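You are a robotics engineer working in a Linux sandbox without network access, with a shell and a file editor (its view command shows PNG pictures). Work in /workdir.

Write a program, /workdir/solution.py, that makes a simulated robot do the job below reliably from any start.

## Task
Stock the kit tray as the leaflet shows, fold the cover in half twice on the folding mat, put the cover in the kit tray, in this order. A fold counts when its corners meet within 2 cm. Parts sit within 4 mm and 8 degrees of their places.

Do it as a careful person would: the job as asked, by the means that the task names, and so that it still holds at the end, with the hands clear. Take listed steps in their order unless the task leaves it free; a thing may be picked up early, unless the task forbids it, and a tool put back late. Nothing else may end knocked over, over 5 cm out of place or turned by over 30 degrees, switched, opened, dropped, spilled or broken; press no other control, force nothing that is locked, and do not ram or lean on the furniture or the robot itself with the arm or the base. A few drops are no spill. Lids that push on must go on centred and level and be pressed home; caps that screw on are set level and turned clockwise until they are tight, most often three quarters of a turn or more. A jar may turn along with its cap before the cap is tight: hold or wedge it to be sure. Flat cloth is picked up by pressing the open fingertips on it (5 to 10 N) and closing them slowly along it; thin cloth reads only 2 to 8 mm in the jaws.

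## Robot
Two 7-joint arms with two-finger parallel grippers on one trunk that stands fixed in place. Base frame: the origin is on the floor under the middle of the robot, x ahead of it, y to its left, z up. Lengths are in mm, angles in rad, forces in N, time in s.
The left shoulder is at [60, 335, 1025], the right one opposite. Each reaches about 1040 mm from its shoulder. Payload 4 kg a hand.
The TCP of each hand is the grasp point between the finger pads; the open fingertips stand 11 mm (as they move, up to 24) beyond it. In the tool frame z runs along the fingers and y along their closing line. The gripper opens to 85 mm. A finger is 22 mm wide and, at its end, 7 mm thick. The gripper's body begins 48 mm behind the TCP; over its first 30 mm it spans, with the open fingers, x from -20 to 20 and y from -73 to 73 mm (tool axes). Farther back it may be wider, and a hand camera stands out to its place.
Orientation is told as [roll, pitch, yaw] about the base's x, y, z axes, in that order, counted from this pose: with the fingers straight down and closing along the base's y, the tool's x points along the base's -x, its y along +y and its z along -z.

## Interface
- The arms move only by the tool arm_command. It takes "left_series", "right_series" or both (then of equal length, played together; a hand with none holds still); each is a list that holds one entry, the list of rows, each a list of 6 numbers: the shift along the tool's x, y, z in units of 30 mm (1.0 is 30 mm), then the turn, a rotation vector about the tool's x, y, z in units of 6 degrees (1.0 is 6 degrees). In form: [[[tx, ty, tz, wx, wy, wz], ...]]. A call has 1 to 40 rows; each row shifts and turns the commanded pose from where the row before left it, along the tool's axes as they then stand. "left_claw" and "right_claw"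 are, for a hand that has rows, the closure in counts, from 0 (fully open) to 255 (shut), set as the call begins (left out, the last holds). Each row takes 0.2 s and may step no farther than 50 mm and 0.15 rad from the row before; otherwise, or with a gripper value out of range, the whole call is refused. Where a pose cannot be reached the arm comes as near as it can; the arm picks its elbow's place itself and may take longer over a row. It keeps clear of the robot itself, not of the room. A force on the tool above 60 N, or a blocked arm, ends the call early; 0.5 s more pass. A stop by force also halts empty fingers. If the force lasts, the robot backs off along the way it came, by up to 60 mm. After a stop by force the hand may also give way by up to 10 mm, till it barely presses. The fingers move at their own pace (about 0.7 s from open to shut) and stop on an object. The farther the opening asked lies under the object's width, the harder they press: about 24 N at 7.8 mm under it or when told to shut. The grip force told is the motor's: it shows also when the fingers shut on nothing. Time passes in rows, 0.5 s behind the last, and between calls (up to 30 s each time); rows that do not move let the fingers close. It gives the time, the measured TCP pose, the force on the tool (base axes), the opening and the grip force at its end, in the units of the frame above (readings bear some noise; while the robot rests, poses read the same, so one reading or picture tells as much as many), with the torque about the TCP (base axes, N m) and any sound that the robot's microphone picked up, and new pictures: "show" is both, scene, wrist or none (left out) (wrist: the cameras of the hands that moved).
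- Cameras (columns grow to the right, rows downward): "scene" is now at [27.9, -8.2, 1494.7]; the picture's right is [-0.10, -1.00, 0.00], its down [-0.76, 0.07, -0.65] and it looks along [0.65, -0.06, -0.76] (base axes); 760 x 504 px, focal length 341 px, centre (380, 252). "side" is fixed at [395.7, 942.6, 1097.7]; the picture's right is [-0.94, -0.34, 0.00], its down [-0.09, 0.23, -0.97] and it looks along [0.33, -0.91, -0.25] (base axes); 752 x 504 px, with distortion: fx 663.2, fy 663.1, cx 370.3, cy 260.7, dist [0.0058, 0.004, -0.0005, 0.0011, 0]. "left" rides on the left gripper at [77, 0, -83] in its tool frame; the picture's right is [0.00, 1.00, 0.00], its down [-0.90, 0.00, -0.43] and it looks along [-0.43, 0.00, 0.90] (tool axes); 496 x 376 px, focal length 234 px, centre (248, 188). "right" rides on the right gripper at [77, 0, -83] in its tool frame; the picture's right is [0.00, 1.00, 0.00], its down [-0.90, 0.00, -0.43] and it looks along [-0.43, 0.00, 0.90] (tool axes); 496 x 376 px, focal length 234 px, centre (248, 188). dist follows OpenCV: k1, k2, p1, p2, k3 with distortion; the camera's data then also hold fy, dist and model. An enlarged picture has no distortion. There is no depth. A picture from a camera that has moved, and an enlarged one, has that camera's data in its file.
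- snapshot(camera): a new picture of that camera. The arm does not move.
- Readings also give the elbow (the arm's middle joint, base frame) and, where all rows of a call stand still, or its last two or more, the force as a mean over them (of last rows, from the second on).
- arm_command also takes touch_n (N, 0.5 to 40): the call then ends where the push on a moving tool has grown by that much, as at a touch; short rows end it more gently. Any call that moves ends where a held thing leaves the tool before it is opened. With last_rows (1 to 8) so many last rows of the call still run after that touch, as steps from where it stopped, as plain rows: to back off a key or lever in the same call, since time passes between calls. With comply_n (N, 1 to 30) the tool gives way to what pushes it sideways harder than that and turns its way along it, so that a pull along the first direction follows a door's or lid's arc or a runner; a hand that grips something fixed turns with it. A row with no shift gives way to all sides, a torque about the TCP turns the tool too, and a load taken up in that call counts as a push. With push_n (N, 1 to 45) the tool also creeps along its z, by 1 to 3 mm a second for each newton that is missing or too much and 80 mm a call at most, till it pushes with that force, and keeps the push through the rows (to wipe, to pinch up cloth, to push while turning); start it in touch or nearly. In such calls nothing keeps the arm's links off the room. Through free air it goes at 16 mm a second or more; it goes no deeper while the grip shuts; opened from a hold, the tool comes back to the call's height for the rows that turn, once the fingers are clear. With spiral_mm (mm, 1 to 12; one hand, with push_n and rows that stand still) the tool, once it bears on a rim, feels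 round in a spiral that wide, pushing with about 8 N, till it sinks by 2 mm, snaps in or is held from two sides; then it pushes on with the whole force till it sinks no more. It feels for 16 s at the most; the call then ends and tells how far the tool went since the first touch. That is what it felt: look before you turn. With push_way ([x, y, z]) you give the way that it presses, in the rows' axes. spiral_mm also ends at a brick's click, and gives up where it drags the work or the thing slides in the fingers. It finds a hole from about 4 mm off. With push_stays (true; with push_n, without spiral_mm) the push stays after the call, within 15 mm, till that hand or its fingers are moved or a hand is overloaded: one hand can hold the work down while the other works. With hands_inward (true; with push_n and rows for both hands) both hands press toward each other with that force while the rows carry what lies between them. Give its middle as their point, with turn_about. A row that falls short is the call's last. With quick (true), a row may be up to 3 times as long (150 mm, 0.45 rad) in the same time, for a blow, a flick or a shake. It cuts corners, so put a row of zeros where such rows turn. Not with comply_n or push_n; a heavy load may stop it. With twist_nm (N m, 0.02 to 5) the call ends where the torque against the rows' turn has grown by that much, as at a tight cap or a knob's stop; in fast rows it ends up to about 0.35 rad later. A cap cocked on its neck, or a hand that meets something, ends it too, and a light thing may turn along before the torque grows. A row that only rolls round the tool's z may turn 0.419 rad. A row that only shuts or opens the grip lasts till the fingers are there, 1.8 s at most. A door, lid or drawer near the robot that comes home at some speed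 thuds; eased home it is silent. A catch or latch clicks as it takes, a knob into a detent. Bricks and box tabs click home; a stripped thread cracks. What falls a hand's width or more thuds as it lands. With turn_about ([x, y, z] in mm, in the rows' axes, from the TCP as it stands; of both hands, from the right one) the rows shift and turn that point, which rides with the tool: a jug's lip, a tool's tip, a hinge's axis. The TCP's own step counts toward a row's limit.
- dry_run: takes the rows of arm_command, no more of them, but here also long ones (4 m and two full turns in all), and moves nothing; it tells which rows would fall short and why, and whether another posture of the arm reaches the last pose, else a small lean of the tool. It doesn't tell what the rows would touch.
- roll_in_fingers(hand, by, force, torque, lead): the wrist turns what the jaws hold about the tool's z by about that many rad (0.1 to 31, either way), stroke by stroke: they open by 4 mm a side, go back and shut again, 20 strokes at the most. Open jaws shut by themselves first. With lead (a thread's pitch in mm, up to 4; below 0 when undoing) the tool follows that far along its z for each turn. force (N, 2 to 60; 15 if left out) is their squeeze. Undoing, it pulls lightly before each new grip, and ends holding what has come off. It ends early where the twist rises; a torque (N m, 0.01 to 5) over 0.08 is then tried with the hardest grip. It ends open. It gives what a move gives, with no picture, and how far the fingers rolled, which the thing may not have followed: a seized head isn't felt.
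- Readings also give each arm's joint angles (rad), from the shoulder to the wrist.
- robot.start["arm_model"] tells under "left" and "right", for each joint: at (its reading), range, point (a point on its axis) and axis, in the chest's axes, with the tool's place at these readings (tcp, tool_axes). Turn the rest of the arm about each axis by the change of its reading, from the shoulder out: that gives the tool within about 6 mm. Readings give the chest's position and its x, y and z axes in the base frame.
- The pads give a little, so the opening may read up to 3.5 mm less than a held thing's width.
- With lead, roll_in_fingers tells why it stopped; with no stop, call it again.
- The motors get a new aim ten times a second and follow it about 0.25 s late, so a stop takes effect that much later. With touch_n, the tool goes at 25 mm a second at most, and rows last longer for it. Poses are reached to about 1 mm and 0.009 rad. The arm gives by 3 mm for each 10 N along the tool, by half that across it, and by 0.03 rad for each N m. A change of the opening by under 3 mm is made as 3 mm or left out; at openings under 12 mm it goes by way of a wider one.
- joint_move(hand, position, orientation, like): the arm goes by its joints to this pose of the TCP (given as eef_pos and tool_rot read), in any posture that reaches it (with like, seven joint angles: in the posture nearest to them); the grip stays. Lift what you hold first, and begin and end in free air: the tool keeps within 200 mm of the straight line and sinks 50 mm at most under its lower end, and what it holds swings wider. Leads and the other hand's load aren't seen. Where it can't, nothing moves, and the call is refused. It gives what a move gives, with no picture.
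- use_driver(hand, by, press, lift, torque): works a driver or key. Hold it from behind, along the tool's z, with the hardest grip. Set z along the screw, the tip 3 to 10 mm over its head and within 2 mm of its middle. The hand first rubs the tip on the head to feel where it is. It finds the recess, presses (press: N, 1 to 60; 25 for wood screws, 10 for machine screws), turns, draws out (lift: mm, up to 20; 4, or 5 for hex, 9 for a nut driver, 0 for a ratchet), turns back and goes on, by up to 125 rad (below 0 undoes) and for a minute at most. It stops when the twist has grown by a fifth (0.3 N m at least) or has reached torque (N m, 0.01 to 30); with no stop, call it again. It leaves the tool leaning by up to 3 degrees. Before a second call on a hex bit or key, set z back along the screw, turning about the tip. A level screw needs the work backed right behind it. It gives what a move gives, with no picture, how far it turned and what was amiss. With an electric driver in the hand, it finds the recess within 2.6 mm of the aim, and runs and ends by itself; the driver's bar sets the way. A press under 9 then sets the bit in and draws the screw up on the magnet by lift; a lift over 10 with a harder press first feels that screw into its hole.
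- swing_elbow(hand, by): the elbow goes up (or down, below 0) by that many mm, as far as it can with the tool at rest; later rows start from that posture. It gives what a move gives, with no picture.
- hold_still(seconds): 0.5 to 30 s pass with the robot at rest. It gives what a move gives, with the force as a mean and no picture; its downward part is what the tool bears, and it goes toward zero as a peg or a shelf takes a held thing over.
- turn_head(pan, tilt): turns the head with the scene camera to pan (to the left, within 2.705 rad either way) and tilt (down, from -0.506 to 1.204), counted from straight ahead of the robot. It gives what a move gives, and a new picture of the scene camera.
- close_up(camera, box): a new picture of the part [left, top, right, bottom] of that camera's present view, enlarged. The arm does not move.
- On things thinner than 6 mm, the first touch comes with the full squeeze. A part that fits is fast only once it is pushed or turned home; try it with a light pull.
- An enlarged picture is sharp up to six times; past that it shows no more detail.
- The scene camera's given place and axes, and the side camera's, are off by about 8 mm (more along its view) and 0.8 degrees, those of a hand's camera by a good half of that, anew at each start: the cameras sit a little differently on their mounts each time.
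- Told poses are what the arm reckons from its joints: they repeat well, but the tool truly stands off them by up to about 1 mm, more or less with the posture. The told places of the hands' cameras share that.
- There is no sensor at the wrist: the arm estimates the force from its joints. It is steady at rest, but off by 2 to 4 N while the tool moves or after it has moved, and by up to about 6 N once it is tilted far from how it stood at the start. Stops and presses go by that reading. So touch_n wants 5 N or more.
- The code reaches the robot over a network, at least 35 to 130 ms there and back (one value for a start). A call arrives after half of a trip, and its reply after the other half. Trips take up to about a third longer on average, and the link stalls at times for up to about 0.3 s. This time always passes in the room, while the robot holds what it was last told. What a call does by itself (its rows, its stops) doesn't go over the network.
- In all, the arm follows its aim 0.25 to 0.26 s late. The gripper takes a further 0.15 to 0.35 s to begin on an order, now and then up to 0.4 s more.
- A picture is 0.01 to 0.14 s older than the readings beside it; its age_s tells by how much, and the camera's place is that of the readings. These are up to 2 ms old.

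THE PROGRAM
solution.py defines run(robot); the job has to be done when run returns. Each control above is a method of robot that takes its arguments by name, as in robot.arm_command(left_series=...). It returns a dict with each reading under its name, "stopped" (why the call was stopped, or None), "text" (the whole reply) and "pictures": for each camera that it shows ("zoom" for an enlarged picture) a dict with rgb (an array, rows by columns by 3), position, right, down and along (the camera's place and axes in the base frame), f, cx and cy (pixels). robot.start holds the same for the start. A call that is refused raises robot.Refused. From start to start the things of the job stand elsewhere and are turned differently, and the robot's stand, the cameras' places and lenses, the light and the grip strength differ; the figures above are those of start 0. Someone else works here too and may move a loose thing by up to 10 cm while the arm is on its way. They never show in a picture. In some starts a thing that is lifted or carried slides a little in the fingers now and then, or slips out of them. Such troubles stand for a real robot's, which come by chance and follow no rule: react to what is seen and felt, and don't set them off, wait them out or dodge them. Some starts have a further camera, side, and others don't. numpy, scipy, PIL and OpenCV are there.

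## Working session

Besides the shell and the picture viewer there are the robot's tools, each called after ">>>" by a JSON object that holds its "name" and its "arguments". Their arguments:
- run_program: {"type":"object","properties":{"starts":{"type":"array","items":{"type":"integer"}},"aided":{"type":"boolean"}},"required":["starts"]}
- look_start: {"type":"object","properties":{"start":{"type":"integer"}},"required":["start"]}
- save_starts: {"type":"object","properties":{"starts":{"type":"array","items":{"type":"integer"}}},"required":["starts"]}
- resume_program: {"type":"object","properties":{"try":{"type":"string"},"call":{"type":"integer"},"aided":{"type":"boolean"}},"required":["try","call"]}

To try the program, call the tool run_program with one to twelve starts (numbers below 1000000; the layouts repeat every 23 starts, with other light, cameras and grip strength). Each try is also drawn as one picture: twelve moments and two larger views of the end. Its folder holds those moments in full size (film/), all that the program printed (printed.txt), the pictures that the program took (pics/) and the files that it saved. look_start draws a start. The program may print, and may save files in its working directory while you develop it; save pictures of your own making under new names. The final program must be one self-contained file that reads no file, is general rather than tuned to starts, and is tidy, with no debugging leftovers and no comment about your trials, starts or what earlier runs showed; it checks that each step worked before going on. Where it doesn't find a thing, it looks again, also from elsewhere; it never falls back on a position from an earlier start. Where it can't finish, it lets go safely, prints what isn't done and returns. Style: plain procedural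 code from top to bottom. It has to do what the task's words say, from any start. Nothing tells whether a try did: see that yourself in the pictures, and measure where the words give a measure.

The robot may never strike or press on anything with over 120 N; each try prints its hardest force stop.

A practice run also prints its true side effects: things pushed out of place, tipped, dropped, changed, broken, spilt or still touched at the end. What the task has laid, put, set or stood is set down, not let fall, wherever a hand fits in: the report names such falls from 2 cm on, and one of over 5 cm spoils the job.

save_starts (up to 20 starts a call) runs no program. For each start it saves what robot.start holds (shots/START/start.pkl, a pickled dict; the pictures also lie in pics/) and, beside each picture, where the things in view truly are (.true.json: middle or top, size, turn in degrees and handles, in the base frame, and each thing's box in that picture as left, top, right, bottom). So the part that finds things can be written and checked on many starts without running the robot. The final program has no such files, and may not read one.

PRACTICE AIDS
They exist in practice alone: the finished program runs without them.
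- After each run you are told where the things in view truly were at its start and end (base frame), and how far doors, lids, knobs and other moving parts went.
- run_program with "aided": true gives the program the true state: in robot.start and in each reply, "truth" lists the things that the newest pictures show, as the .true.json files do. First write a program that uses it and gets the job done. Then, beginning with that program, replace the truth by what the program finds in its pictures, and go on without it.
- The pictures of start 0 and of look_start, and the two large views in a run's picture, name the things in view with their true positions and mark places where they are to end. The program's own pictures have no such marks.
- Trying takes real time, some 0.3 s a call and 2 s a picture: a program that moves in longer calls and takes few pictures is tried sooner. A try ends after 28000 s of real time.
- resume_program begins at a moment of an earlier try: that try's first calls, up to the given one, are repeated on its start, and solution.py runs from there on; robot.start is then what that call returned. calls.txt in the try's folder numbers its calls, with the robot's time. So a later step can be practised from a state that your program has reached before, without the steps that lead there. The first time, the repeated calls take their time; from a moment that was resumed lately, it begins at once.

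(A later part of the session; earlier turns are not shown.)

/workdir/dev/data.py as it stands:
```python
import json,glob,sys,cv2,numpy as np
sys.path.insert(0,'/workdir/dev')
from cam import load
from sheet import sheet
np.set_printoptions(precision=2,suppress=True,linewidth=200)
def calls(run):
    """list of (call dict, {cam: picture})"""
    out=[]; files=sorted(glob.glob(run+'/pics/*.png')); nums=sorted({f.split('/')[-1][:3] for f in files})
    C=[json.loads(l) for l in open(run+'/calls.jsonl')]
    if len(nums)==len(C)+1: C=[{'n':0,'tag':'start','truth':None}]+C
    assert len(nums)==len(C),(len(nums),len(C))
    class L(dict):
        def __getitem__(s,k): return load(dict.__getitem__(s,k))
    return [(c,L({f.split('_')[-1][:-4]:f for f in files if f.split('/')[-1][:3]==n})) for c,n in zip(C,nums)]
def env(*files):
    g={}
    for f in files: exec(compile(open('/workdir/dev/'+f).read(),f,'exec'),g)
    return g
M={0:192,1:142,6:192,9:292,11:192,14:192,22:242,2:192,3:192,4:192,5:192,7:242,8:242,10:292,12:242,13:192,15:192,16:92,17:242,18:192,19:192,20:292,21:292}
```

```bash
cd /workdir; cat dev/vision.py dev/survey.py
```

```text
def camera_axes(picture):
    return np.column_stack([picture["right"], picture["down"], picture["along"]])


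def corrected(picture, error):
    frame = camera_axes(picture)
    right, down, along = (frame @ turn(error[3:] / 1000)).T
    return dict(picture, position=picture["position"] + frame @ error[:3], right=right, down=down, along=along)


def developed(camera, picture):
    """The picture with its camera's mounting error and colour cast taken out."""
    rgb = np.asarray(picture["rgb"], np.float32) * np.float32(room["gain"][camera])
    return dict(corrected(picture, room["error"][camera]), rgb=rgb)


def snap(robot, camera):
    return developed(camera, robot.snapshot(camera=camera)["pictures"][camera])


def zoom_on(robot, camera, picture, points):
    pixels = project(picture, points).reshape(-1, 2)
    size = np.array(picture["rgb"].shape[1::-1])
    low, high = np.clip(pixels.min(0), 0, size - 40), np.clip(pixels.max(0), 40, size)
    box = [int(value) for value in (*low, *np.maximum(high, low + 40))]
    return developed(camera, robot.close_up(camera=camera, box=box)["pictures"]["zoom"])


def project(picture, points):
    local = (np.asarray(points, float) - picture["position"]) @ camera_axes(picture)
    return local[..., :2] / np.maximum(local[..., 2:], 1.0) * picture["f"] + [picture["cx"], picture["cy"]]


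def sight_line(picture, pixels):
    local = (np.asarray(pixels, float) - [picture["cx"], picture["cy"]]) / picture["f"]
    return local @ camera_axes(picture)[:, :2].T + picture["along"]


def on_level(picture, pixels, z):
    line = sight_line(picture, pixels)
    return picture["position"] + line * (z - picture["position"][2]) / line[..., 2:]


def at_level(points, z):
    points = np.asarray(points, float)[..., :2]
    return np.concatenate([points, np.full(points.shape[:-1] + (1,), float(z))], -1)


def colours_at(picture, points):
    pixels = (project(picture, points) - 0.5).astype(np.float32)
    return cv2.remap(picture["rgb"], pixels[..., 0], pixels[..., 1], cv2.INTER_LINEAR)


def lattice(low, high, cell):
    return np.stack(np.meshgrid(*[np.arange(a, b, cell) for a, b in zip(low, high)], indexing="ij"), -1)


def plan_view(picture, grid, z):
    return colours_at(picture, at_level(grid, z))


def peak(scores):
    return np.unravel_index(np.argmax(scores), scores.shape)


def tint(rgb, first, second):
    return (rgb[..., first] - rgb[..., second]) / (rgb[..., first] + rgb[..., second] + 10)


def is_table(rgb):
    return (tint(rgb, 1, 0) > 0.1) & (tint(rgb, 2, 0) > 0.04) & (rgb[..., 1] > 25)


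def is_pale(rgb):
    return (tint(rgb, 1, 0) < 0.08) & (tint(rgb, 0, 2) < 0.2) & (rgb[..., 1] > 55)


def is_webbing(rgb):
    return (tint(rgb, 1, 0) > 0.08) & (tint(rgb, 1, 2) > 0.035)


def is_red(rgb):
    return (tint(rgb, 0, 1) > 0.25) & (tint(rgb, 1, 2) < 0.17)


def is_thread(rgb):
    return (tint(rgb, 0, 1) > 0.1) & (tint(rgb, 1, 2) > 0.18)


def local_to_base(frame, points):
    points = np.asarray(points, float)
    return frame[:2] + points[..., :1] * heading(frame[2]) + points[..., 1:2] * heading(frame[2] + np.pi / 2)


def base_to_local(frame, points):
    return (np.asarray(points, float)[..., :2] - frame[:2]) @ np.column_stack(
        [heading(frame[2]), heading(frame[2] + np.pi / 2)])


def outside(frame, size, points):
    return (np.abs(base_to_local(frame, points)) - size / 2).max(-1)


def table_level(pictures):
    """Roughly the table's height: just under the level at which the pictures agree best on what stands on it."""
    def agreement(z):
        views = np.array([plan_view(picture, lattice(*WORKSPACE, 8.0), z) for picture in pictures])
        table, other = is_table(views).sum(0), (is_pale(views) | (tint(views, 0, 2) > 0.3)).sum(0)
        return (table * (table - 1)).sum() / ((table * (table - 1 + other)).sum() + 1)

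    return max(np.arange(600.0, 900.0, 8.0), key=agreement) - 8


def find_rectangle(pictures, size, z, beside=None):
    """Frame of the pale rectangle of this size that stands out from the table, or None."""
    grid, offsets = lattice(*WORKSPACE, 6.0), lattice((-360, -360), (361, 361), 6.0)
    views = np.array([plan_view(picture, grid, z) for picture in pictures])
    pale, table = is_pale(views).sum(0), is_table(views).sum(0)
    bare = cv2.findNonZero(cv2.erode(np.uint8(table > pale), np.ones((3, 3))))
    if bare is None:
        return None
    top = cv2.dilate(cv2.fillConvexPoly(np.zeros(table.shape, np.uint8), cv2.convexHull(bare), 1), np.ones((7, 7)))
    evidence = np.float32(top * (pale - table) / np.maximum(pale + table, 1))
    if beside is not None:
        evidence[outside(beside, MAT_SIZE, grid) < 10] = 0
    best = 0.3, None
    for yaw in np.arange(-0.36, 0.37, 0.06):
        beyond = outside(vec(0, 0, yaw), size, offsets)
        inner, outer = (cv2.filter2D(evidence, -1, np.float32(band / band.sum()), borderType=cv2.BORDER_CONSTANT)
                        for band in (abs(beyond + 24) < 20, abs(beyond - 13) < 11))
        score = np.maximum(inner, 0) * (0.5 - outer / 2)
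        if score.max() > best[0]:
            best = score.max(), np.r_[grid[peak(score)], yaw]
    return best[1]


def rim_points(picture, frame, size, z, span, raised):
    """Rows of [column, row, axis, side] where a pale rectangle's edge shows against the table."""
    found = []
    for axis, side in ((0, 1), (0, -1), (1, 1), (1, -1)):
        if raised and side * base_to_local(frame, picture["position"])[axis] > size[axis] / 2:
            continue
        along, across = np.arange(22 - size[1 - axis] / 2, size[1 - axis] / 2 - 21, 6.0), np.arange(-span, span, 0.25)
        local = np.zeros((len(along), len(across), 2))
        local[..., axis], local[..., 1 - axis] = side * (size[axis] / 2 + across), along[:, None]
        points = at_level(local_to_base(frame, local), z)
        for line, row in zip(points, cv2.blur(colours_at(picture, points), (5, 1))):
            table = is_table(row)
            change = np.flatnonzero(~table[:-1] & table[1:])
            if len(change) != 1 or not 14 <= change[0] < len(row) - 16:
                continue
            line, row = line[change[0] - 14:change[0] + 16], row[change[0] - 14:change[0] + 16]
            top = np.argmax(row[:15, 0]) if raised else 0
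            bright, dark = row[top, 0] if raised else row[:5, 0].mean(), row[-5:, 0].mean()
            if is_pale(row[top]) and is_table(row[-1]) and bright > 1.4 * dark:
                index = top + np.clip((row[top:, 0] - dark) / (bright - dark) * 2 - 0.5, 0, 1).sum() - 0.5
                found.append(np.r_[project(picture, line[0] + index * (line[1] - line[0])), axis, side])
    return np.reshape(found, (-1, 4))


def rim_misses(picture, marks, frame, size, z):
    local = base_to_local(frame, on_level(picture, marks[:, :2], z))
    axis = marks[:, 2].astype(int)
    return marks[:, 3] * local[np.arange(len(marks)), axis] - size[axis] / 2


def fit_rim(pictures, frame, size, z, raised):
    """The rectangle's frame refined from its edges, or None if they do not show where they should."""
    for span in (20, 9):
        marks = [rim_points(picture, frame, size, z, span, raised) for picture in pictures]
        if min(sum((found[:, 2] == axis).sum() for found in marks) for axis in (0, 1)) < 6:
            return None
        fit = least_squares(lambda state: np.concatenate([rim_misses(picture, found, state, size, z)
                                                          for picture, found in zip(pictures, marks)]),
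                            frame, loss="soft_l1", f_scale=0.5, x_scale=[1, 1, 0.005])
        frame = fit.x
    return frame if np.median(np.abs(fit.fun)) < 1 else None


def ring_mean(image, cell, inner, outer):
    reach = int(outer / cell) * cell
    radius = np.linalg.norm(lattice((-reach, -reach), (reach + 0.1, reach + 0.1), cell), axis=-1)
    ring = np.float32((radius >= inner) & (radius <= outer))
    return cv2.filter2D(np.float32(image), -1, ring / ring.sum())


def round_scores(picture, kind, grid, z, apart=0.7):
    """How well the top of a spool, coil or reel fits at each point of a grid with 2 mm cells."""
    view, radius = plan_view(picture, grid, z), PARTS[kind][0] / 2
    face = is_webbing(view) if kind == "coil" else is_pale(view)
    dark = 1 - ring_mean(view[..., 1], 2, 0, 4) / (ring_mean(view[..., 1], 2, 9, 14) + 1)
    alone = 1 - apart * ring_mean(face, 2, radius + 2, radius + 6)
    return np.clip(dark / 0.6, 0, 1) * ring_mean(face, 2, 9, radius - 2) ** 2 * alone


def hole_in(picture, guess, span=4.0, plane=np.eye(3)):
    """Centre and half axes of the hole near the guess, as they appear in the plane's x and y, or None."""
    def light(points):
        return colours_at(picture, guess + points @ plane[:, :2].T)[..., 1]

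    grid = lattice((-span - 9, -span - 9), (span + 9.1, span + 9.1), 0.5)
    shade = np.log(light(grid) + 8)
    step = (ring_mean(shade, 0.5, 6.5, 8.5) - ring_mean(shade, 0.5, 3.5, 5.5)) * (np.abs(grid).max(-1) <= span)
    centre, ways, radii = grid[peak(step)], heading(np.arange(48) * np.pi / 24).T, np.arange(3.0, 9.0, 0.04)
    terms = np.column_stack([np.ones(48), ways, ways[:, 0] ** 2 - ways[:, 1] ** 2])
    for _ in range(2):
        slope = np.diff(cv2.GaussianBlur(light(centre + ways[:, None] * radii[:, None]), (41, 1), 7), axis=1)
        edge = radii[np.argmax(slope, axis=1)]
        fit = least_squares(lambda shape: terms @ shape - edge, vec(HOLE, 0, 0, 0), loss="soft_l1", f_scale=0.08)
        centre = centre + fit.x[1:3]
    if step.max() < 0.15 or np.percentile(np.abs(fit.fun), 60) > 0.6:
        return None
    return guess + plane[:, :2] @ centre, fit.x[0] + fit.x[3], fit.x[0] - fit.x[3]


def solid(kind, trim=(0, 0)):
    """Points that span a part, about its middle; the box's x runs across its width."""
    width, height, _ = PARTS[kind]
    if kind == "box":
        return (lattice((0, 0, 0), (2, 2, 2), 1).reshape(-1, 3) - 0.5) * [width, BOX_LENGTH, height]
    return np.array([(*(width / 2 - trim[0]) * heading(angle), side * (height / 2 - trim[1]))
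                     for angle in np.arange(24) * np.pi / 12 for side in (-1, 1)])


def pixel_hull(picture, points):
    return cv2.convexHull(np.int32(project(picture, points).clip(-9999, 9999)))


def body_outline(picture, colour, window=None):
    """The convex outline, in pixels, of the largest patch of this colour within the solid that the window spans, or None."""
    mask = np.uint8(colour(cv2.blur(picture["rgb"], (2, 2))))
    if window is not None:
        mask &= cv2.fillConvexPoly(np.zeros_like(mask), pixel_hull(picture, window), 1)
    mask = cv2.morphologyEx(mask, cv2.MORPH_OPEN, np.ones((3, 3), np.uint8))
    count, labels, stats, _ = cv2.connectedComponentsWithStats(cv2.dilate(mask, np.ones((5, 5), np.uint8)))
    if count < 2 or stats[1:, 4].max() < 200:
        return None
    rows, columns = np.nonzero((labels == 1 + np.argmax(stats[1:, 4])) & (mask > 0))
    return cv2.convexHull(np.int32(np.column_stack([columns, rows])))[:, 0] * 1.0


def hull_misses(picture, outline, points):
    """How far, in mm, a solid with these points overlaps the outline in 24 directions."""
    ways = heading(np.arange(24) * np.pi / 12)
    depth = (points[np.argsort(points[:, 2])[len(points) // 2:]].mean(0) - picture["position"]) @ picture["along"]
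    return ((project(picture, points) @ ways).max(0) - (outline @ ways).max(0) - 1.3) * depth / picture["f"] - 0.4


def box_misses(picture, outline, top, frame):
    return hull_misses(picture, outline, top + (solid("box") - UP * PARTS["box"][1] / 2) @ frame.T)


def find_box(pictures, z):
    """Frame of the standing tack box (yaw across its width) whose top is on this level, or None."""
    fits = []
    for picture in pictures:
        outline = body_outline(picture, is_red)
        for yaw in np.arange(0 if outline is None else 3) * np.pi / 3:
            fits.append(least_squares(lambda state: box_misses(picture, outline, at_level(state, z), turn(UP * state[2])),
                                      np.r_[on_level(picture, outline.mean(0), z - 20)[:2], yaw],
                                      loss="soft_l1", x_scale=[1, 1, 0.03], max_nfev=25))
    best = min(fits, key=lambda fit: fit.cost, default=None)
    return best.x if best is not None and np.percentile(np.abs(best.fun), 80) < 2.5 else None


def find_parts(pictures):
    """The parts that stand outside the tray, each as (kind, frame)."""
    grid, parts = lattice((380, -950), (1050, 500), 2.0), []
    loose = (outside(room["tray"], TRAY_SIZE, grid) > 8) & (grid[..., 0] < room["tray"][0] + 130)
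    scores = {kind: loose * sum(cv2.dilate(round_scores(picture, kind, grid, room["table"] + PARTS[kind][1]), np.ones((3, 3)))
                                for picture in pictures) for kind in ("spool", "coil", "reel")}
    while len(parts) < 5:
        wanted = [kind for kind in scores if sum(k == kind for k, _ in parts) < sum(step[0] == kind for step in KIT)]
        kind = max(wanted, key=lambda name: scores[name].max())
        if scores[kind].max() < 1.25:
            break
        place = grid[peak(cv2.GaussianBlur(scores[kind], (0, 0), 1))]
        parts.append((kind, np.r_[place, 0]))
        for score in scores.values():
            score[np.linalg.norm(grid - place, axis=-1) < 36] = 0
    box = find_box(pictures, room["table"] + PARTS["box"][1])
    return parts + [("box", box)] * int(box is not None and outside(room["tray"], TRAY_SIZE, box) > 8)


def calibrate(shots, spans, parts=()):
    """Fit the cameras' mounting errors, the mat, the tray and the table's height to edges and holes."""
    holes = [(PARTS[kind][1], frame[:2]) for kind, frame in parts if kind != "box"]
    state = np.concatenate([room["error"][camera] for camera in CAMERAS]
                           + [room["mat"], room["tray"], [room["table"]]] + [place for _, place in holes])
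    spread = np.r_[[3] * 3, [5] * 3, [3] * 3, [5] * 3, [5, 5, 10], [9] * 3]

    def view(state, camera, picture):
        return corrected(picture, state[6 * CAMERAS.index(camera):][:6] - room["error"][camera])

    def rims(state):
        return (state[18:21], MAT_SIZE, state[24] + MAT_TOP), (state[21:24], TRAY_SIZE, state[24] + TRAY_RIM)

    def hole_top(state, index):
        return np.r_[state[25 + 2 * index:27 + 2 * index], state[24] + holes[index][0]]

    def misses(state):
        found = [0.3 * state[:18] / spread, 0.003 * (state - first)[18:]]
        for (camera, picture), edges, spots in zip(shots, marks, sightings):
            picture = view(state, camera, picture)
            found += [0.3 * rim_misses(picture, edge, *rim) for edge, rim in zip(edges, rims(state))]
            found += [project(picture, hole_top(state, index)) - pixel for index, pixel in spots]
        return np.concatenate(found)

    first, shots = state, [(camera, developed(camera, picture)) for camera, picture in shots]
    for span in spans:
        marks, sightings = [], []
        for camera, picture in shots:
            picture = view(state, camera, picture)
            marks.append([rim_points(picture, *rim, span, raised) for raised, rim in enumerate(rims(state))])
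            spots = [(index, hole_in(picture, hole_top(state, index))) for index in range(len(holes))]
            sightings.append([(index, project(picture, hole[0])) for index, hole in spots
                              if hole is not None and abs(hole[1] - HOLE) + abs(hole[2] - HOLE) < 1.5])
        scale = np.r_[spread, [3, 3, 0.01] * 2, [3] * (len(state) - 24)]
        state = least_squares(misses, state, loss="soft_l1", f_scale=span / 30, x_scale=scale, max_nfev=15).x
    room.update(error=dict(zip(CAMERAS, state[:18].reshape(3, 6))), mat=state[18:21], tray=state[21:24], table=state[24])
    return np.median(np.abs(misses(state)))


def balance_colours(shots):
    grid = lattice(*WORKSPACE, 6.0)
    grey = (outside(room["mat"], MAT_SIZE, grid) < -15) | (outside(room["tray"], TRAY_SIZE, grid) < -30)
    for camera in CAMERAS:
        rgb = np.concatenate([plan_view(developed(camera, picture), grid, room["table"])[grey]
                              for name, picture in shots if name == camera])
        rgb = rgb[is_pale(rgb) & (rgb.max(1) < 245)]
        if len(rgb) > 200:
            room["gain"][camera] = room["gain"][camera] * np.median(rgb[:, 1:2] / rgb, axis=0)


def right_edge(pictures):
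    """The y at which the table ends on the right; a wall may stand anywhere beyond it."""
    grid = lattice((room["tray"][0] - 260, -1100), (room["tray"][0] + 40, room["tray"][1]), 3.0)
    table = is_table(np.array([plan_view(picture, grid, room["table"]) for picture in pictures])).any(0)
    ends = [grid[0, np.argmax(np.convolve(row, np.ones(4), "same") > 3), 1] for row in table if row.sum() > 8]
    return float(np.median(ends)) if ends else room["wall"]


def over_tray(x, y, z, yaw, lean=0.0):
    """A pose of the right hand given in the tray's frame, leaning towards its camera's side."""
    yaw += room["tray"][2]
    return np.r_[local_to_base(room["tray"], (x, y)), room["table"] + z, yaw, -lean * heading(yaw)]


def parked(hand):
    return vec(430, 600 if hand == "left" else -300, room["table"] + 260, home_yaw(hand), 0, 0)


def face_head(robot, place):
    pan = bearing(place[:2] - vec(30, 0))
    return note(robot.turn_head(pan=pan, tilt=0.83))["pictures"]["scene"]


def find_mat_and_tray(shots):
    pictures = [developed(camera, picture) for camera, picture in shots]
    table = table_level(pictures)
    mat = find_rectangle(pictures, MAT_SIZE, table)
    tray = None if mat is None else find_rectangle(pictures, TRAY_SIZE, table + 15, mat)
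    if tray is not None:
        room.update(mat=mat, tray=tray, table=table)
    return tray is not None


def survey(robot):
    """Look at the table from several sides, calibrate the cameras on it and list the loose parts."""
    shots = [(camera, robot.start["pictures"][camera]) for camera in CAMERAS]
    sides = [0, 500, -500]
    while not find_mat_and_tray(shots):
        if not sides:
            raise RuntimeError("the folding mat and the kit tray were not found")
        shots.append(("scene", face_head(robot, vec(720, sides.pop(0)))))
    room["wall"] = room["tray"][1] - 300
    room["scene"] = face_head(robot, room["mat"][:2] - vec(0, 120))
    mat, table, shots = room["mat"], room["table"], []
    lefts = [reaching("left", vec(mat[0] + x, mat[1] + y, table + z), yaw, least=lean) for x, y, z, yaw, lean in
             ((-70, 150, 280, 1.6, 0), (-130, 120, 290, 3.1, 0.35), (-150, 200, 170, 3.1, 0.2), (-70, 0, 280, 4.6, 0))]
    rights = [over_tray(*pose) for pose in ((-200, 110, 300, -1.57), (-265, -150, 300, -3.14, 0.3), (-200, 0, 170, -3.14, 0.25),
                                            (-200, -50, 290, -4.6), (-265, 150, 300, -3.14, 0.3))]
    for left, right in zip(lefts + [None], rights):
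        move(robot, {"left": parked("left") if left is None else left, "right": right}, rest=2, grip={"left": 85, "right": 85})
        shots += [(hand, robot.snapshot(camera=hand)["pictures"][hand]) for hand in ("right", "left")[:1 + (left is not None)]]
    shots.append(("scene", robot.snapshot(camera="scene")["pictures"]["scene"]))
    find_mat_and_tray(shots)
    balance_colours(shots)
    calibrate(shots, (36, 24, 14))
    views = [developed(camera, picture) for camera, picture in shots if camera == "right"]
    if calibrate(shots, (9, 9), find_parts(views)) > 0.6:
        raise RuntimeError("the cameras could not be calibrated on the mat and the tray")
    views = [developed(camera, picture) for camera, picture in shots if camera == "right"]
    room.update(wall=right_edge(views), parts=find_parts(views))


def look_again(robot, height=300):
    """Find the tray and the loose parts anew, from four places above them."""
    views = []
    for x, y in ((-275, -150), (-275, 0), (-275, 170), (-130, 0)):
        pose = over_tray(x, y, height, -np.pi, 0.3)
        pose[1] = max(pose[1], room["wall"] + 150)
        move(robot, {"right": pose}, rest=2, grip={"right": 85})
        views.append(snap(robot, "right"))
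    level = room["table"] + TRAY_RIM
    for tray in (room["tray"], find_rectangle(views, TRAY_SIZE, level, room["mat"])):
        tray = None if tray is None else fit_rim(views, tray, TRAY_SIZE, level, True)
        if tray is not None:
            room["tray"] = tray
            break
    room["parts"] = find_parts(views)
    return views
```

```bash
cd /workdir; cat dev/stock.py dev/rescue.py
```

```text
def hand_points(pose, width):
    """Points on the outside of the fingers, the wrist and the hand camera."""
    tip, half = tip_length(width), width / 2
    knuckle = np.clip(half + 35, 64, 73)
    points = [(x, half + y, z) for z in np.arange(tip, tip - 38, -6) for x in (-11, 0, 11) for y in (0, 4, 7.5)]
    points += [(x, half + 13.5, z) for z in np.arange(tip - 6, tip - 38, -6) for x in (-8, 0, 8)]
    points += [(a * x, y, z) for z in (tip - 39, -35, -48, -78) for a in (-1, 0, 1)
               for x, y in ((20, half + 2), (20, half + 18), (14, min(knuckle, half + 34 - z - 25)))]
    points += [(x, -y, z) for x, y, z in points]
    points += [(*radius * heading(angle), z) for z, radius in ((-80, 38), (-115, 40), (-150, 47), (-200, 47), (-310, 52))
               for angle in np.arange(0, 6.2, 0.4)]
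    points += [(x, y, z) for x in (60, 80, 98) for y in (-16, 0, 16) for z in (-60, -105)]
    return pose[:3] + np.array(points) @ axes(pose).T


def gap_to(points, kind, frame, foot=0.0):
    width, height, _ = PARTS[kind]
    if kind == "box":
        beside = outside(frame, vec(width, BOX_LENGTH), points)
    else:
        beside = np.linalg.norm(points[:, :2] - frame[:2], axis=1) - width / 2
    return np.maximum(beside, points[:, 2] - room["table"] - foot - height).min()


def clearance(pose, width, others):
    """The least gap between the hand and the wall, the table, the tray, its kit and the other parts."""
    points = hand_points(pose, width)
    beside = (np.abs(base_to_local(room["tray"], points)[:, None] - TRAY_BLOCKS[:, :2]) - TRAY_BLOCKS[:, 2:4]).max(-1)
    gaps = [np.maximum(beside, points[:, 2:] - room["table"] - TRAY_BLOCKS[:, 4]).min(),
            points[:, 1].min() - room["wall"], points[:, 2].min() - room["table"] + 3]
    gaps += [gap_to(points, kind, place_in_tray(y), TRAY_FLOOR + foot) for kind, y, foot in room["stocked"]]
    return min(gaps + [gap_to(points, *part) for part in others])


def place_in_tray(y):
    return np.r_[local_to_base(room["tray"], (PEG_ROW, y)), room["tray"][2] + np.pi / 2]


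def grasp_pose(kind, place, foot, yaw, lean, width):
    """The pose whose fingertips hold a part that stands on this level."""
    height = PARTS[kind][2] + tip_length(width) * np.cos(lean) + 5 * abs(lean)
    return np.r_[place[:2], foot + height, yaw, -lean * heading(yaw)]


def plan_grasp(kind, frame, others, near):
    """Yaw, lean, width across the jaws and opening of the best grasp: clear, upright and near the given yaw."""
    if kind == "box":
        ways = [(wrap(frame[2], np.pi / 2) - quarter * np.pi / 2) for quarter in range(5)]
        ways = [(yaw, BOX_LENGTH if abs(np.cos(yaw - frame[2])) > 0.5 else PARTS[kind][0]) for yaw in ways]
    else:
        ways = [(yaw, PARTS[kind][0]) for yaw in -np.pi / 12 * np.arange(2, 21)]
    best = (np.inf, None)
    for lean in (0, 0.1, -0.1, 0.2, -0.2, 0.3, 0.45, 0.6):
        for (yaw, width), spare in ((way, spare) for way in ways if -5.4 < way[0] < -0.1 for spare in (18, 10)):
            cost = 25 * abs(lean) + abs(yaw - near) - 0.2 * spare + 12 * (width == BOX_LENGTH)
            pose, jaws = grasp_pose(kind, frame, room["table"], yaw, lean, width), min(width + spare, 85)
            if cost < best[0] and within_reach("right", shifted(pose, z=70)):
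                cost += 2 * max(7 - clearance(pose, jaws, others), 0)
                best = min(best, (cost, (yaw, lean, width, jaws)), key=lambda entry: entry[0])
    return best[1]


def placing_yaw(kind, y, foot, lean):
    width, floor = PARTS[kind][0], room["table"] + TRAY_FLOOR + foot
    yaws = room["tray"][2] - (vec(np.pi) if kind == "box" else np.arange(0.6, 5.3, 0.05))
    return max(yaws, key=lambda yaw: min(clearance(grasp_pose(kind, place_in_tray(y), floor, yaw, lean, width), width + 7,
                                                   room["parts"]), 5) - 0.4 * abs(yaw + 2.3))


def check_tray(robot, yaw):
    """Measure the tray with the hand turned as it will be when placing, so that the camera's error cancels."""
    pose = over_tray(*(vec(-50, 0) + 50 * heading(yaw)), 160, yaw, 0.3)
    if not move(robot, {"right": pose}, rest=2, grip={"right": 85}):
        return False
    tray = fit_rim([snap(robot, "right")], room["tray"], TRAY_SIZE, room["table"] + TRAY_RIM, True)
    LOG('tray', room["tray"], tray)
    if tray is not None:
        room["tray"] = tray
    return tray is not None


def spot_part(picture, kind, frame, radius):
    """The part's frame if the picture shows it within this distance of where it is expected."""
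    level = room["table"] + PARTS[kind][1]
    if kind == "box":
        found = find_box([picture], level)
    else:
        grid = lattice(frame[:2] - 50, frame[:2] + 50, 2.0)
        scores = round_scores(picture, kind, grid, level) * (np.linalg.norm(grid - frame[:2], axis=-1) < radius)
        hole = hole_in(picture, at_level(grid[peak(scores)], level)) if scores.max() > 0.25 else None
        found = None if hole is None else np.r_[hole[0][:2], 0]
    return found if found is not None and norm(found[:2] - frame[:2]) < radius else None


def rise(robot, height):
    """Go straight up, and only then back from the wall and from the limit of the arm's reach."""
    pose = here("right")
    top = shifted(pose, z=max(room["table"] + height - pose[2], 0))
    top = shifted(top, x=0 if within_reach("right", top) else -25, y=max(0, room["wall"] + 100 - pose[1]))
    return move(robot, {"right": [shifted(pose, z=min(70, top[2] - pose[2])), top]})


def approach(robot, pose, jaws):
    """Bring the open hand to 70 mm over a grasp; it turns only where it is well clear of the wall."""
    high = shifted(pose, y=max(0, room["wall"] + 150 - pose[1]), z=110)
    return move(robot, {"right": [shifted(high, x=0 if within_reach("right", high) else -25), shifted(pose, z=70)]},
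                rest=2, grip={"right": jaws})


def close_on(robot, pose, width, jaws):
    move(robot, {"right": pose}, step=10, touch_n=8)
    if now["stopped"]:
        return False
    stay(robot, ["right"], 4, grip={"right": 0})
    if abs(opening("right") - width) < 6:
        return True
    stay(robot, ["right"], 3, grip={"right": jaws})
    return False


def pick_part(robot, part, yaw, lean, width, jaws):
    """Grip a part that stands on the table, looking twice on the way down in case it has been moved."""
    kind, frame = part
    top = room["table"] + PARTS[kind][1]
    if not approach(robot, grasp_pose(kind, frame, room["table"], yaw, lean, width), jaws):
        return False
    for radius in (10, 5):
        found = spot_part(snap(robot, "right"), kind, frame, radius)
        LOG('spot', found)
        if found is None:
            return False
        yaw += wrap(found[2] - frame[2], np.pi)
        frame, pose = found, grasp_pose(kind, found, room["table"], yaw, lean, width)
        if radius == 10:
            move(robot, {"right": shifted(pose, z=top + 10 + tip_length(jaws) - pose[2])}, rest=2)
    if not close_on(robot, pose, width, jaws):
        return False
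    room["parts"] = [other for other in room["parts"] if other is not part]
    place, tool = measured("right")
    room["held"] = dict(kind=kind, width=width, lean=lean, top=tool.T @ (at_level(frame, top) - place), hole=None,
                        axes=tool.T @ turn(UP * (here("right")[3] + np.pi / 2 * (width != BOX_LENGTH))))
    check_hold(robot)
    return True


def check_hold(robot):
    """Measure where the held part's top is in the tool's axes; False if the part is gone or askew."""
    held = room["held"]
    if abs(opening("right") - held["width"]) > 6:
        return False
    place, tool = measured("right")
    top, lie, picture = place + tool @ held["top"], tool @ held["axes"], snap(robot, "right")
    if held["kind"] == "box":
        outline = body_outline(picture, is_red)
        if outline is None:
            return False
        fit = least_squares(lambda s: box_misses(picture, outline, top + tool @ s[:3], turn(tool[:, 1] * s[3]) @ lie),
                            np.zeros(4), loss="soft_l1", x_scale=[1, 1, 1, 0.03])
        LOG('hold box', held["top"], fit.x, np.percentile(np.abs(fit.fun), 80))
        held["top"] = held["top"] + fit.x[:3]
        return abs(fit.x[3]) < 0.12
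    picture = zoom_on(robot, "right", picture, top + lattice((-22, -22), (23, 23), 44) @ lie[:, :2].T)
    hole = hole_in(picture, top, 12, lie)
    if hole is None:
        LOG('hold none')
        return False
    held["hole"] = held["hole"] or hole[1:]
    scale, squeeze = held["hole"][0] / hole[1], hole[2] / hole[1] * held["hole"][0] / held["hole"][1]
    LOG('hold', held["top"], 'level', tool.T @ (hole[0] - place), 'scale %.3f squeeze %.3f' % (scale, squeeze), np.array(hole[1:]))
    if norm(hole[0] - top) > 1 or abs(scale - 1) > 0.02:
        top = picture["position"] + (hole[0] - picture["position"]) * scale
    else:
        top = hole[0]
    held["top"] = tool.T @ (top - place)
    return abs(squeeze - 1) < 0.1


def holding_at(place, foot, yaw):
    """The pose that puts the held part's foot on this level over the place."""
    held = room["held"]
    pose = np.r_[place[:2], foot + PARTS[held["kind"]][1], yaw, -held["lean"] * heading(yaw)]
    pose[:3] -= axes(pose) @ held["top"]
    return pose


def carry_to(robot, place, yaw):
    """Carry the held part over the place, no higher than it takes to clear what stands on the way."""
    start, turned = here("right"), here("right")[3]
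    way = np.linspace(start[:2], place[:2], 20)
    things = [(frame, PARTS[kind][1]) for kind, frame in room["parts"]]
    things += [(place_in_tray(y), TRAY_FLOOR + foot + PARTS[kind][1]) for kind, y, foot in room["stocked"]]
    tops = [top for frame, top in things if np.linalg.norm(way - frame[:2], axis=1).min() < 80]
    foot = room["table"] + max(tops + [PEG_TOP]) + 9
    origin = start[:3] + axes(start) @ room["held"]["top"]
    route = [holding_at(origin, foot, turned), holding_at(place, foot, yaw)]
    if start[1] < room["wall"] + 130:
        route.insert(1, holding_at(vec(origin[0], room["wall"] + 130), foot, turned))
    return move(robot, {"right": route}, step=28, rest=1)


def let_go(robot):
    stay(robot, ["right"], 3, grip={"right": min(opening("right") + 6.5, 85)})
    room["held"] = None
    rise(robot, 140)


def seat_part(robot, y, foot, yaw):
    """Carry the held part to its place in the tray and slide it home. True if it got there."""
    place, floor = place_in_tray(y), room["table"] + TRAY_FLOOR + foot
    entry = room["table"] + (TRAY_RIM if room["held"]["kind"] == "box" else PEG_TOP)
    if not (carry_to(robot, place, yaw) and check_hold(robot)):
        return False
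    picture, level = snap(robot, "right"), room["table"] + TRAY_RIM
    marks = rim_points(picture, room["tray"], TRAY_SIZE, level, 12, True)
    LOG('rim', len(marks), np.median(rim_misses(picture, marks, room["tray"], TRAY_SIZE, level)) if len(marks) else None)
    seat = holding_at(place, floor, yaw)
    if not move(robot, {"right": holding_at(place, entry + 4, yaw)}, step=20, rest=1):
        return False
    move(robot, {"right": shifted(seat, z=-6)}, step=5, touch_n=7)
    if here("right")[2] > seat[2] + 10:
        stay(robot, ["right"], 3, push_n=10, spiral_mm=5, push_way=(axes(seat).T @ -UP).tolist())
    LOG('seated', here("right") - seat)
    return here("right")[2] < seat[2] + 10


def stock_part(robot, kind, y, foot):
    near = placing_yaw(kind, y, foot, 0)
    plans = [(part, plan_grasp(*part, [other for other in room["parts"] if other is not part], near))
             for part in room["parts"] if part[0] == kind]
    plans = sorted(((part, plan) for part, plan in plans if plan is not None), key=lambda entry: abs(entry[1][1]))
    if not plans:
        return False
    part, plan = plans[0]
    LOG('plan', part, np.array(plan))
    if not (check_tray(robot, placing_yaw(kind, y, foot, plan[1])) and pick_part(robot, part, *plan)):
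        return False
    return plan[2] != BOX_LENGTH and seat_part(robot, y, foot, placing_yaw(kind, y, foot, plan[1]))


def label_is_upright(pictures, middle, frame):
    """Whether the large word on the box's sides stands over the small print, counted along the frame's z."""
    face, heights, white = lattice((-28, -19), (28.1, 19.1), 1.0), np.arange(-19, 20), 1e-9 + np.zeros(39)
    for picture, side in ((picture, side) for picture in pictures for side in (-1, 1)):
        facing = side * frame[:, 0] @ unit(picture["position"] - middle)
        rgb = colours_at(picture, middle + side * PARTS["box"][0] / 2 * frame[:, 0] + face @ frame[:, 1:].T)
        if facing > 0.3 and is_red(rgb).mean() > 0.4:
            redness = tint(rgb, 0, 1)
            white += facing * np.clip(np.percentile(redness, 70) - redness - 0.05, 0, 1).mean(0)
    LOG('label', np.int32(white / white.max() * 9))
    return np.convolve(white, np.ones(11), "same").argmax() > 19


def known_parts():
    """Kind and middle of each part that is known to stand on the table or in the tray."""
    return ([(kind, at_level(frame, room["table"] + PARTS[kind][1] / 2)) for kind, frame in room["parts"]]
            + [(kind, at_level(place_in_tray(y), room["table"] + TRAY_FLOOR + foot + PARTS[kind][1] / 2)) for kind, y, foot in room["stocked"]])


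def block(frame, size, height):
    corners = local_to_base(frame, (lattice((0, 0), (2, 2), 1).reshape(-1, 2) - 0.5) * size)
    return np.r_[at_level(corners, room["table"]), at_level(corners, room["table"] + height)]


def blacked(picture, solids):
    """The picture with the solids that these sets of points span painted black."""
    rgb = picture["rgb"].copy()
    for points in solids:
        cv2.fillConvexPoly(rgb, pixel_hull(picture, points), (0, 0, 0))
    return dict(picture, rgb=rgb)


def showing_only(picture, kind):
    """The picture without the things that have the colour of this kind of part, but are known to be something else."""
    hidden = [middle + solid(name, (-2, -1)) for name, middle in known_parts() if name != "box"] * (kind in ("coil", "reel"))
    hidden += [block(room["mat"], MAT_SIZE + 8, 40)] * (kind != "box") + [block(room["tray"], TRAY_SIZE + 6, TRAY_RIM + 1)] * (kind == "reel")
    ground = on_level(picture, lattice((0, 0), picture["rgb"].shape[:2], 1)[..., ::-1], room["table"])
    on_table = (ground[..., 0] > room["mat"][0] - MAT_SIZE[0] / 2 - 12) & (ground[..., 1] > room["wall"] + 7)
    return blacked(dict(picture, rgb=picture["rgb"] * (on_table | (kind == "box"))[..., None]), hidden)


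def fit_fallen(pictures, kind, near):
    """Middle and axes of a part, however it lies, from its outlines in the pictures, or None."""
    def misses(state, frame):
        points = state[:3] + solid(kind, (2, 2.5) if kind == "spool" else (0, 0)) @ (turn(state[3:]) @ frame).T
        overlaps = np.concatenate([hull_misses(picture, outline, points) for picture, outline in seen])
        return np.r_[np.minimum(overlaps, 0.4 * overlaps), state[3:]]

    colour, pictures = dict(spool=is_thread, coil=is_webbing, reel=is_pale, box=is_red)[kind], [showing_only(picture, kind) for picture in pictures]
    if near is None:
        grid = lattice((room["tray"][0] - 290, room["wall"]), room["tray"][:2] + (150, 290), 3.0)
        votes = sum(colour(plan_view(picture, grid, room["table"] + 25)) for picture in pictures)
        near = grid[peak(cv2.GaussianBlur(np.float32(votes) ** 2, (0, 0), 3))]
    seen = [(picture, body_outline(picture, colour, block(np.r_[near[:2], 0], 110, 60))) for picture in pictures]
    seen = [(picture, outline) for picture, outline in seen
            if outline is not None and outline.min() > 1 and (outline.max(0) < np.array(picture["rgb"].shape[1::-1]) - 2).all()]
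    if len(seen) < 2:
        return None
    start = np.r_[np.median([on_level(picture, outline.mean(0), room["table"] + 25) for picture, outline in seen], axis=0), 0, 0, 0]
    frames = [turn(UP * yaw) @ turn(tip) for yaw in np.arange(4) * np.pi / 4 for tip in np.pi / 2 * np.diag([1, 1, 0])]
    fit, frame = min(((least_squares(misses, start, args=(frame,), loss="cauchy", f_scale=1.5, x_scale=[1] * 3 + [0.03] * 3, max_nfev=30), frame)
                      for frame in frames), key=lambda entry: entry[0].cost)
    LOG('fallen fit', len(seen), np.percentile(np.abs(fit.fun), [50, 80]))
    middle, frame = fit.x[:3], turn(fit.x[3:]) @ frame
    if np.median(np.abs(fit.fun)) > 1.6 or not 0 < middle[2] - room["table"] < 90:
        return None
    upright = label_is_upright(pictures, middle, frame) if kind == "box" else frame[2, 2] > 0
    return middle, frame if upright else frame * [1, -1, -1]


def find_stray_reel(pictures):
    """Middle and axes of a reel in the tray, which only its hole tells from the pale floor, or None."""
    grid, levels = lattice(room["tray"][:2] - 190, room["tray"][:2] + 190, 2.0), room["table"] + np.arange(26, 80, 4)
    scores = np.array([np.sort([round_scores(picture, "reel", grid, level, 0) for picture in pictures], axis=0)[:-1].sum(0) for level in levels])
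    tops = [middle + UP * PARTS[kind][1] / 2 for kind, middle in known_parts()]
    while scores.max() > 0.7:
        level, row, column = peak(scores)
        top = at_level(grid[row, column], levels[level])
        holes = [hole_in(picture, top) for picture in pictures if all(norm(project(picture, top) - project(picture, other)) > 12 for other in tops)]
        LOG('stray', top, round(scores.max(), 2), [hole and np.round(hole[1:], 1).tolist() for hole in holes])
        if sum(hole is not None and abs(hole[1] - HOLE) + abs(hole[2] - HOLE) < 1.6 for hole in holes) > 1:
            return top - UP * PARTS["reel"][1] / 2, np.eye(3)
        scores[:, np.linalg.norm(grid - top[:2], axis=-1) < 12] = 0
    return None


def find_fallen(pictures, kind, near=None):
    """A part that is not among the known ones, looked for around the place, or on all the table about the tray."""
    return fit_fallen(pictures, kind, near) or (find_stray_reel(pictures) if kind == "reel" else None)


def pitched(place, yaw, lean):
    return np.r_[place, yaw, -lean * heading(yaw)]


def ways_to_grip(kind, frame):
    """For each level line that the jaws can close along: yaw, width, and the axis to be stood upright or level."""
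    width, height, _ = PARTS[kind]
    if kind == "box":
        lines = [(frame[:, 0], width, 2), (frame[:, 1], BOX_LENGTH, 2), (frame[:, 2], height, 0)]
    elif abs(frame[2, 2]) < 0.97:
        lines = [(unit(np.cross(UP, frame[:, 2])), width, 2)]
    else:
        lines = [(np.r_[heading(angle), 0], width, 2) for angle in np.arange(12) * np.pi / 12]
    return [(yaw, width, axis) for line, width, axis in lines if abs(line[2]) < 0.6
            for yaw in bearing(line) + np.pi * np.arange(-3.5, 1) if -6 < yaw < 0]


def plan_rescue(kind, middle, frame):
    """Grip, opening, width and the lean at which the part is then put down: upright if that can be done at once."""
    best = np.inf, None
    for yaw, width, axis in ways_to_grip(kind, frame):
        tilt = np.arctan2(frame[:2, axis] @ heading(yaw), frame[2, axis])
        for lean, along, depth, spare in product((0, 0.3, -0.3, -0.6, -0.75, 0.8, 0.95), (0, -9, 9, -18, 18), (6, 0, -6), (18, 9)):
            if abs(along) > 9 * (kind in ("spool", "box")) * (1 + (abs(lean) < 0.4)):
                continue
            jaws = min(width + spare, 85)
            pose = pitched(middle + np.r_[along * heading(yaw), -depth], yaw, lean)
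            pose[:3] -= (tip_length(width) - 8) * axes(pose)[:, 2]
            for quarters in range(-2, 3):
                last = lean - tilt + quarters * np.pi / 2
                askew = (abs(quarters) if kind == "box" else quarters % 2) if axis == 2 else 1.2
                cost = (20 * askew + 3 * abs(lean) + 3 * abs(last) + 0.3 * abs(along) + 0.4 * (6 - depth) - 0.3 * spare
                        + 0.5 * abs(yaw + 2.6) + 2 * CHANCE.random())
                if -0.85 < last < 1 and cost < best[0] and within_reach("right", pose) and within_reach("right", shifted(pose, z=90)):
                    cost += 10 * max(4 - min(clearance(pose, gap, room["parts"]) for gap in (jaws, width)), 0)
                    best = min(best, (cost, (pose, jaws, width, last)), key=lambda entry: entry[0])
    LOG('rescue plan', best, best[1] and clearance(best[1][0], best[1][1], room['parts']))
    return best[1]


def free_spots():
    return local_to_base(room["tray"], [(-225, y) for y in range(-160, 240, 30)] + [(x, 215) for x in (-160, -120, -60)])


def rescue(robot, kind, middle):
    """Take up a part that has fallen, from wherever it lies, and put it on a free spot, turned toward upright."""
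    views = []
    for x, y, lean in ((-110, 0, 0.3), (-20, -45, 0.1), (-20, 45, 0.1), (20, 0, -0.1)):
        pose = pitched(at_level((middle[0] + x, max(middle[1] + y, room["wall"] + 110)), room["table"] + 170), -np.pi, lean)
        move(robot, {"right": pose}, rest=2, grip={"right": 85})
        views.append(snap(robot, "right"))
    found = find_fallen(views, kind, middle)
    LOG('fallen', kind, found and (found[0], found[1][:, 2]), [(t['centre'], t['yaw'], t['tilt']) for t in _D['all'] or [] if t['name'].endswith(kind)])
    plan = found and plan_rescue(kind, *found)
    if not plan or not approach(robot, plan[0], plan[1]):
        return
    (middle, frame), (pose, jaws, width, lean) = found, plan
    move(robot, {"right": pose}, step=8, touch_n=7)
    stay(robot, ["right"], 4, grip={"right": 0})
    if abs(opening("right") - width) < 10:
        place, tool = measured("right")
        put_down(robot, kind, tool.T @ (middle - place) * [1, 0, 1], tool.T @ frame, lean)
    stay(robot, ["right"], 3, grip={"right": min(max(opening("right") + 10, jaws * (opening("right") < 5)), 85)})
    rise(robot, 170)


def put_down(robot, kind, middle, frame, lean):
    """Lower a held part, whose middle and axes are given in the tool's, onto the best free spot."""
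    options = []
    for spot, yaw in product(free_spots(), -np.pi / 6 * np.arange(1, 12)):
        pose = pitched(at_level(spot, room["table"]), yaw, lean)
        lie = axes(pose) @ frame
        pose[:3] += UP * (solid(kind) @ lie[2]).max() - axes(pose) @ middle
        handy = lie[:2, 2] @ (-0.4, 0.9)
        if within_reach("right", pose) and within_reach("right", shifted(pose, z=90)):
            space = min([norm(spot - other[:2]) for _, other in room["parts"]] + [110])
            options.append((space / 4 + 3 * min(clearance(pose, opening("right") + 10, room["parts"]), 8) - abs(yaw - here("right")[3])
                            - norm(spot - here("right")[:2]) / 60 + 12 * (handy if kind == "box" else abs(handy)), pose))
    pose = max(options, key=lambda option: option[0])[1]
    high = room["table"] + 135
    lifted = shifted(here("right"), z=max(high - here("right")[2], 30))
    route = [lifted, shifted(lifted, y=max(0, room["wall"] + 150 - lifted[1])), shifted(pose, z=high - pose[2]), shifted(pose, z=18)]
    if move(robot, {"right": route}, step=28, rest=1):
        move(robot, {"right": shifted(pose, z=-14)}, step=4, touch_n=6)


def sits_in_place(robot, kind, y, foot):
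    """Look at a part that has been let go in the tray."""
    place, level = place_in_tray(y), room["table"] + TRAY_FLOOR + foot + PARTS[kind][1]
    move(robot, {"right": over_tray(PEG_ROW - 60, y, 170, -np.pi, 0.1)}, rest=2, grip={"right": 85})
    picture = snap(robot, "right")
    if kind == "box":
        found = find_box([picture], level)
        LOG('C sits', kind, None if found is None else found - place)
        return found is not None and norm(found[:2] - place[:2]) < 8 and abs(wrap(found[2] - place[2], np.pi)) < 0.15
    ring = at_level(place[:2] + (PARTS[kind][0] / 2 - 6) * heading(np.arange(36) * np.pi / 18).T, level)
    hole = hole_in(picture, at_level(place, level))
    LOG('C sits', kind, foot, (is_webbing if kind == "coil" else is_pale)(colours_at(picture, ring[None])).mean(), hole and (hole[0][:2] - place[:2], np.array(hole[1:])))
    return (is_webbing if kind == "coil" else is_pale)(colours_at(picture, ring[None])).mean() > 0.6


def is_missing(kind):
    return sum(part[0] == kind for part in room["parts"] + room["stocked"]) < sum(step[0] == kind for step in KIT)


def empty_hand(robot):
    """Put down the part that the right hand still holds, if any, and lift the hand clear."""
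    stay(robot, ["right"], 2)
    held = room["held"]
    if held and opening("right") > 15:
        put_down(robot, held["kind"], held["top"] - held["axes"][:, 2] * PARTS[held["kind"]][1] / 2, held["axes"], held["lean"])
        let_go(robot)
    room["held"] = None
    rise(robot, 150)


def stock_tray(robot):
    for kind, y, foot in KIT:
        for attempt in range(9):
            TAG(kind, y, foot, attempt)
            if stock_part(robot, kind, y, foot):
                let_go(robot)
                if sits_in_place(robot, kind, y, foot):
                    room["stocked"].append((kind, y, foot))
                    break
            empty_hand(robot)
            views = look_again(robot, 300 - 50 * (attempt % 2))
            for _ in range(3):
                fallen = is_missing(kind) and find_fallen(views, kind)
                if not fallen:
                    break
                rescue(robot, kind, fallen[0])
                views = look_again(robot, 300)
        else:
            raise RuntimeError("the %s could not be put into the tray" % kind)


def begin(robot):
    note(robot.start)
    room.update(arm_model=robot.start["arm_model"], wall=-560.0, stocked=[], held=None,
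                error={camera: np.zeros(6) for camera in CAMERAS}, gain={camera: np.ones(3) for camera in CAMERAS})
```

```bash
cd /workdir/dev; cat t_pick.py; grep -hE "^C laid" ../runs/052_start11[2-9]/log.txt ../runs/052_start12*/log.txt | cut -c1-30 | awk 'NR%4==0'; ls ../runs/052_start112/pics | tail -20
```

```text
# usage: t_pick.py cols scale run:n:cam ...
from data import *
F=[];L=[];cache={}
for a in sys.argv[3:]:
    r,ns,cam=a.split(':')
    if r not in cache: cache[r]={c['n']:(c,p) for c,p in calls('/workdir/runs/'+r)}
    lo,hi=(map(int,ns.split('-')) if '-' in ns else (int(ns),int(ns)))
    for n in range(lo,hi+1):
        if n in cache[r]:
            c,p=cache[r][n]
            for k in p:
                if k[0] in cam: F.append(dict.__getitem__(p,k)); L.append('%s #%d %s %s'%(r[9:],n,k[0],c['tag']))
F=[cv2.imread(f) for f in F]; F=[cv2.resize(f,(500,int(500*f.shape[0]/f.shape[1])),interpolation=cv2.INTER_AREA) for f in F]
print(len(F)); sheet(F,'/tmp/a.png',int(sys.argv[1]),float(sys.argv[2]),labels=L)
C laid #154 2.4 2.4 [[651, 252
C laid #155 2.1 2.3 [[672, 263
C laid #160 2.1 2.3 [[682, 224
C laid #138 2.0 2.4 [[698, 173
C laid #185 2.4 2.4 [[702, 114
C laid #175 2.4 2.7 [[701, 169
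C laid #157 2.0 2.4 [[687, 152
C laid #154 2.4 2.4 [[692, 164
C laid #153 1.9 2.4 [[694, 169
C laid #137 2.1 2.3 [[696, 173
C laid #136 2.6 2.9 [[670, 203
C laid #191 1.6 2.4 [[659, 248
129_zoom.json
129_zoom.png
132_left.json
132_left.png
156_zoom.json
156_zoom.png
168_zoom.json
168_zoom.png
177_zoom.json
177_zoom.png
189_zoom.json
189_zoom.png
193_zoom.json
193_zoom.png
194_zoom.json
194_zoom.png
197_left.json
197_left.png
198_zoom.json
198_zoom.png
```

```bash
cd /workdir/dev; python t_pick.py 3 1.2 052_start112:154-154:z 052_start113:155-155:z 052_start114:160-160:z 052_start115:138-138:z 052_start116:185-185:z 052_start117:175-175:z 052_start118:157-157:z 052_start119:154-154:z 052_start123:136-136:z
```

```text
9
```

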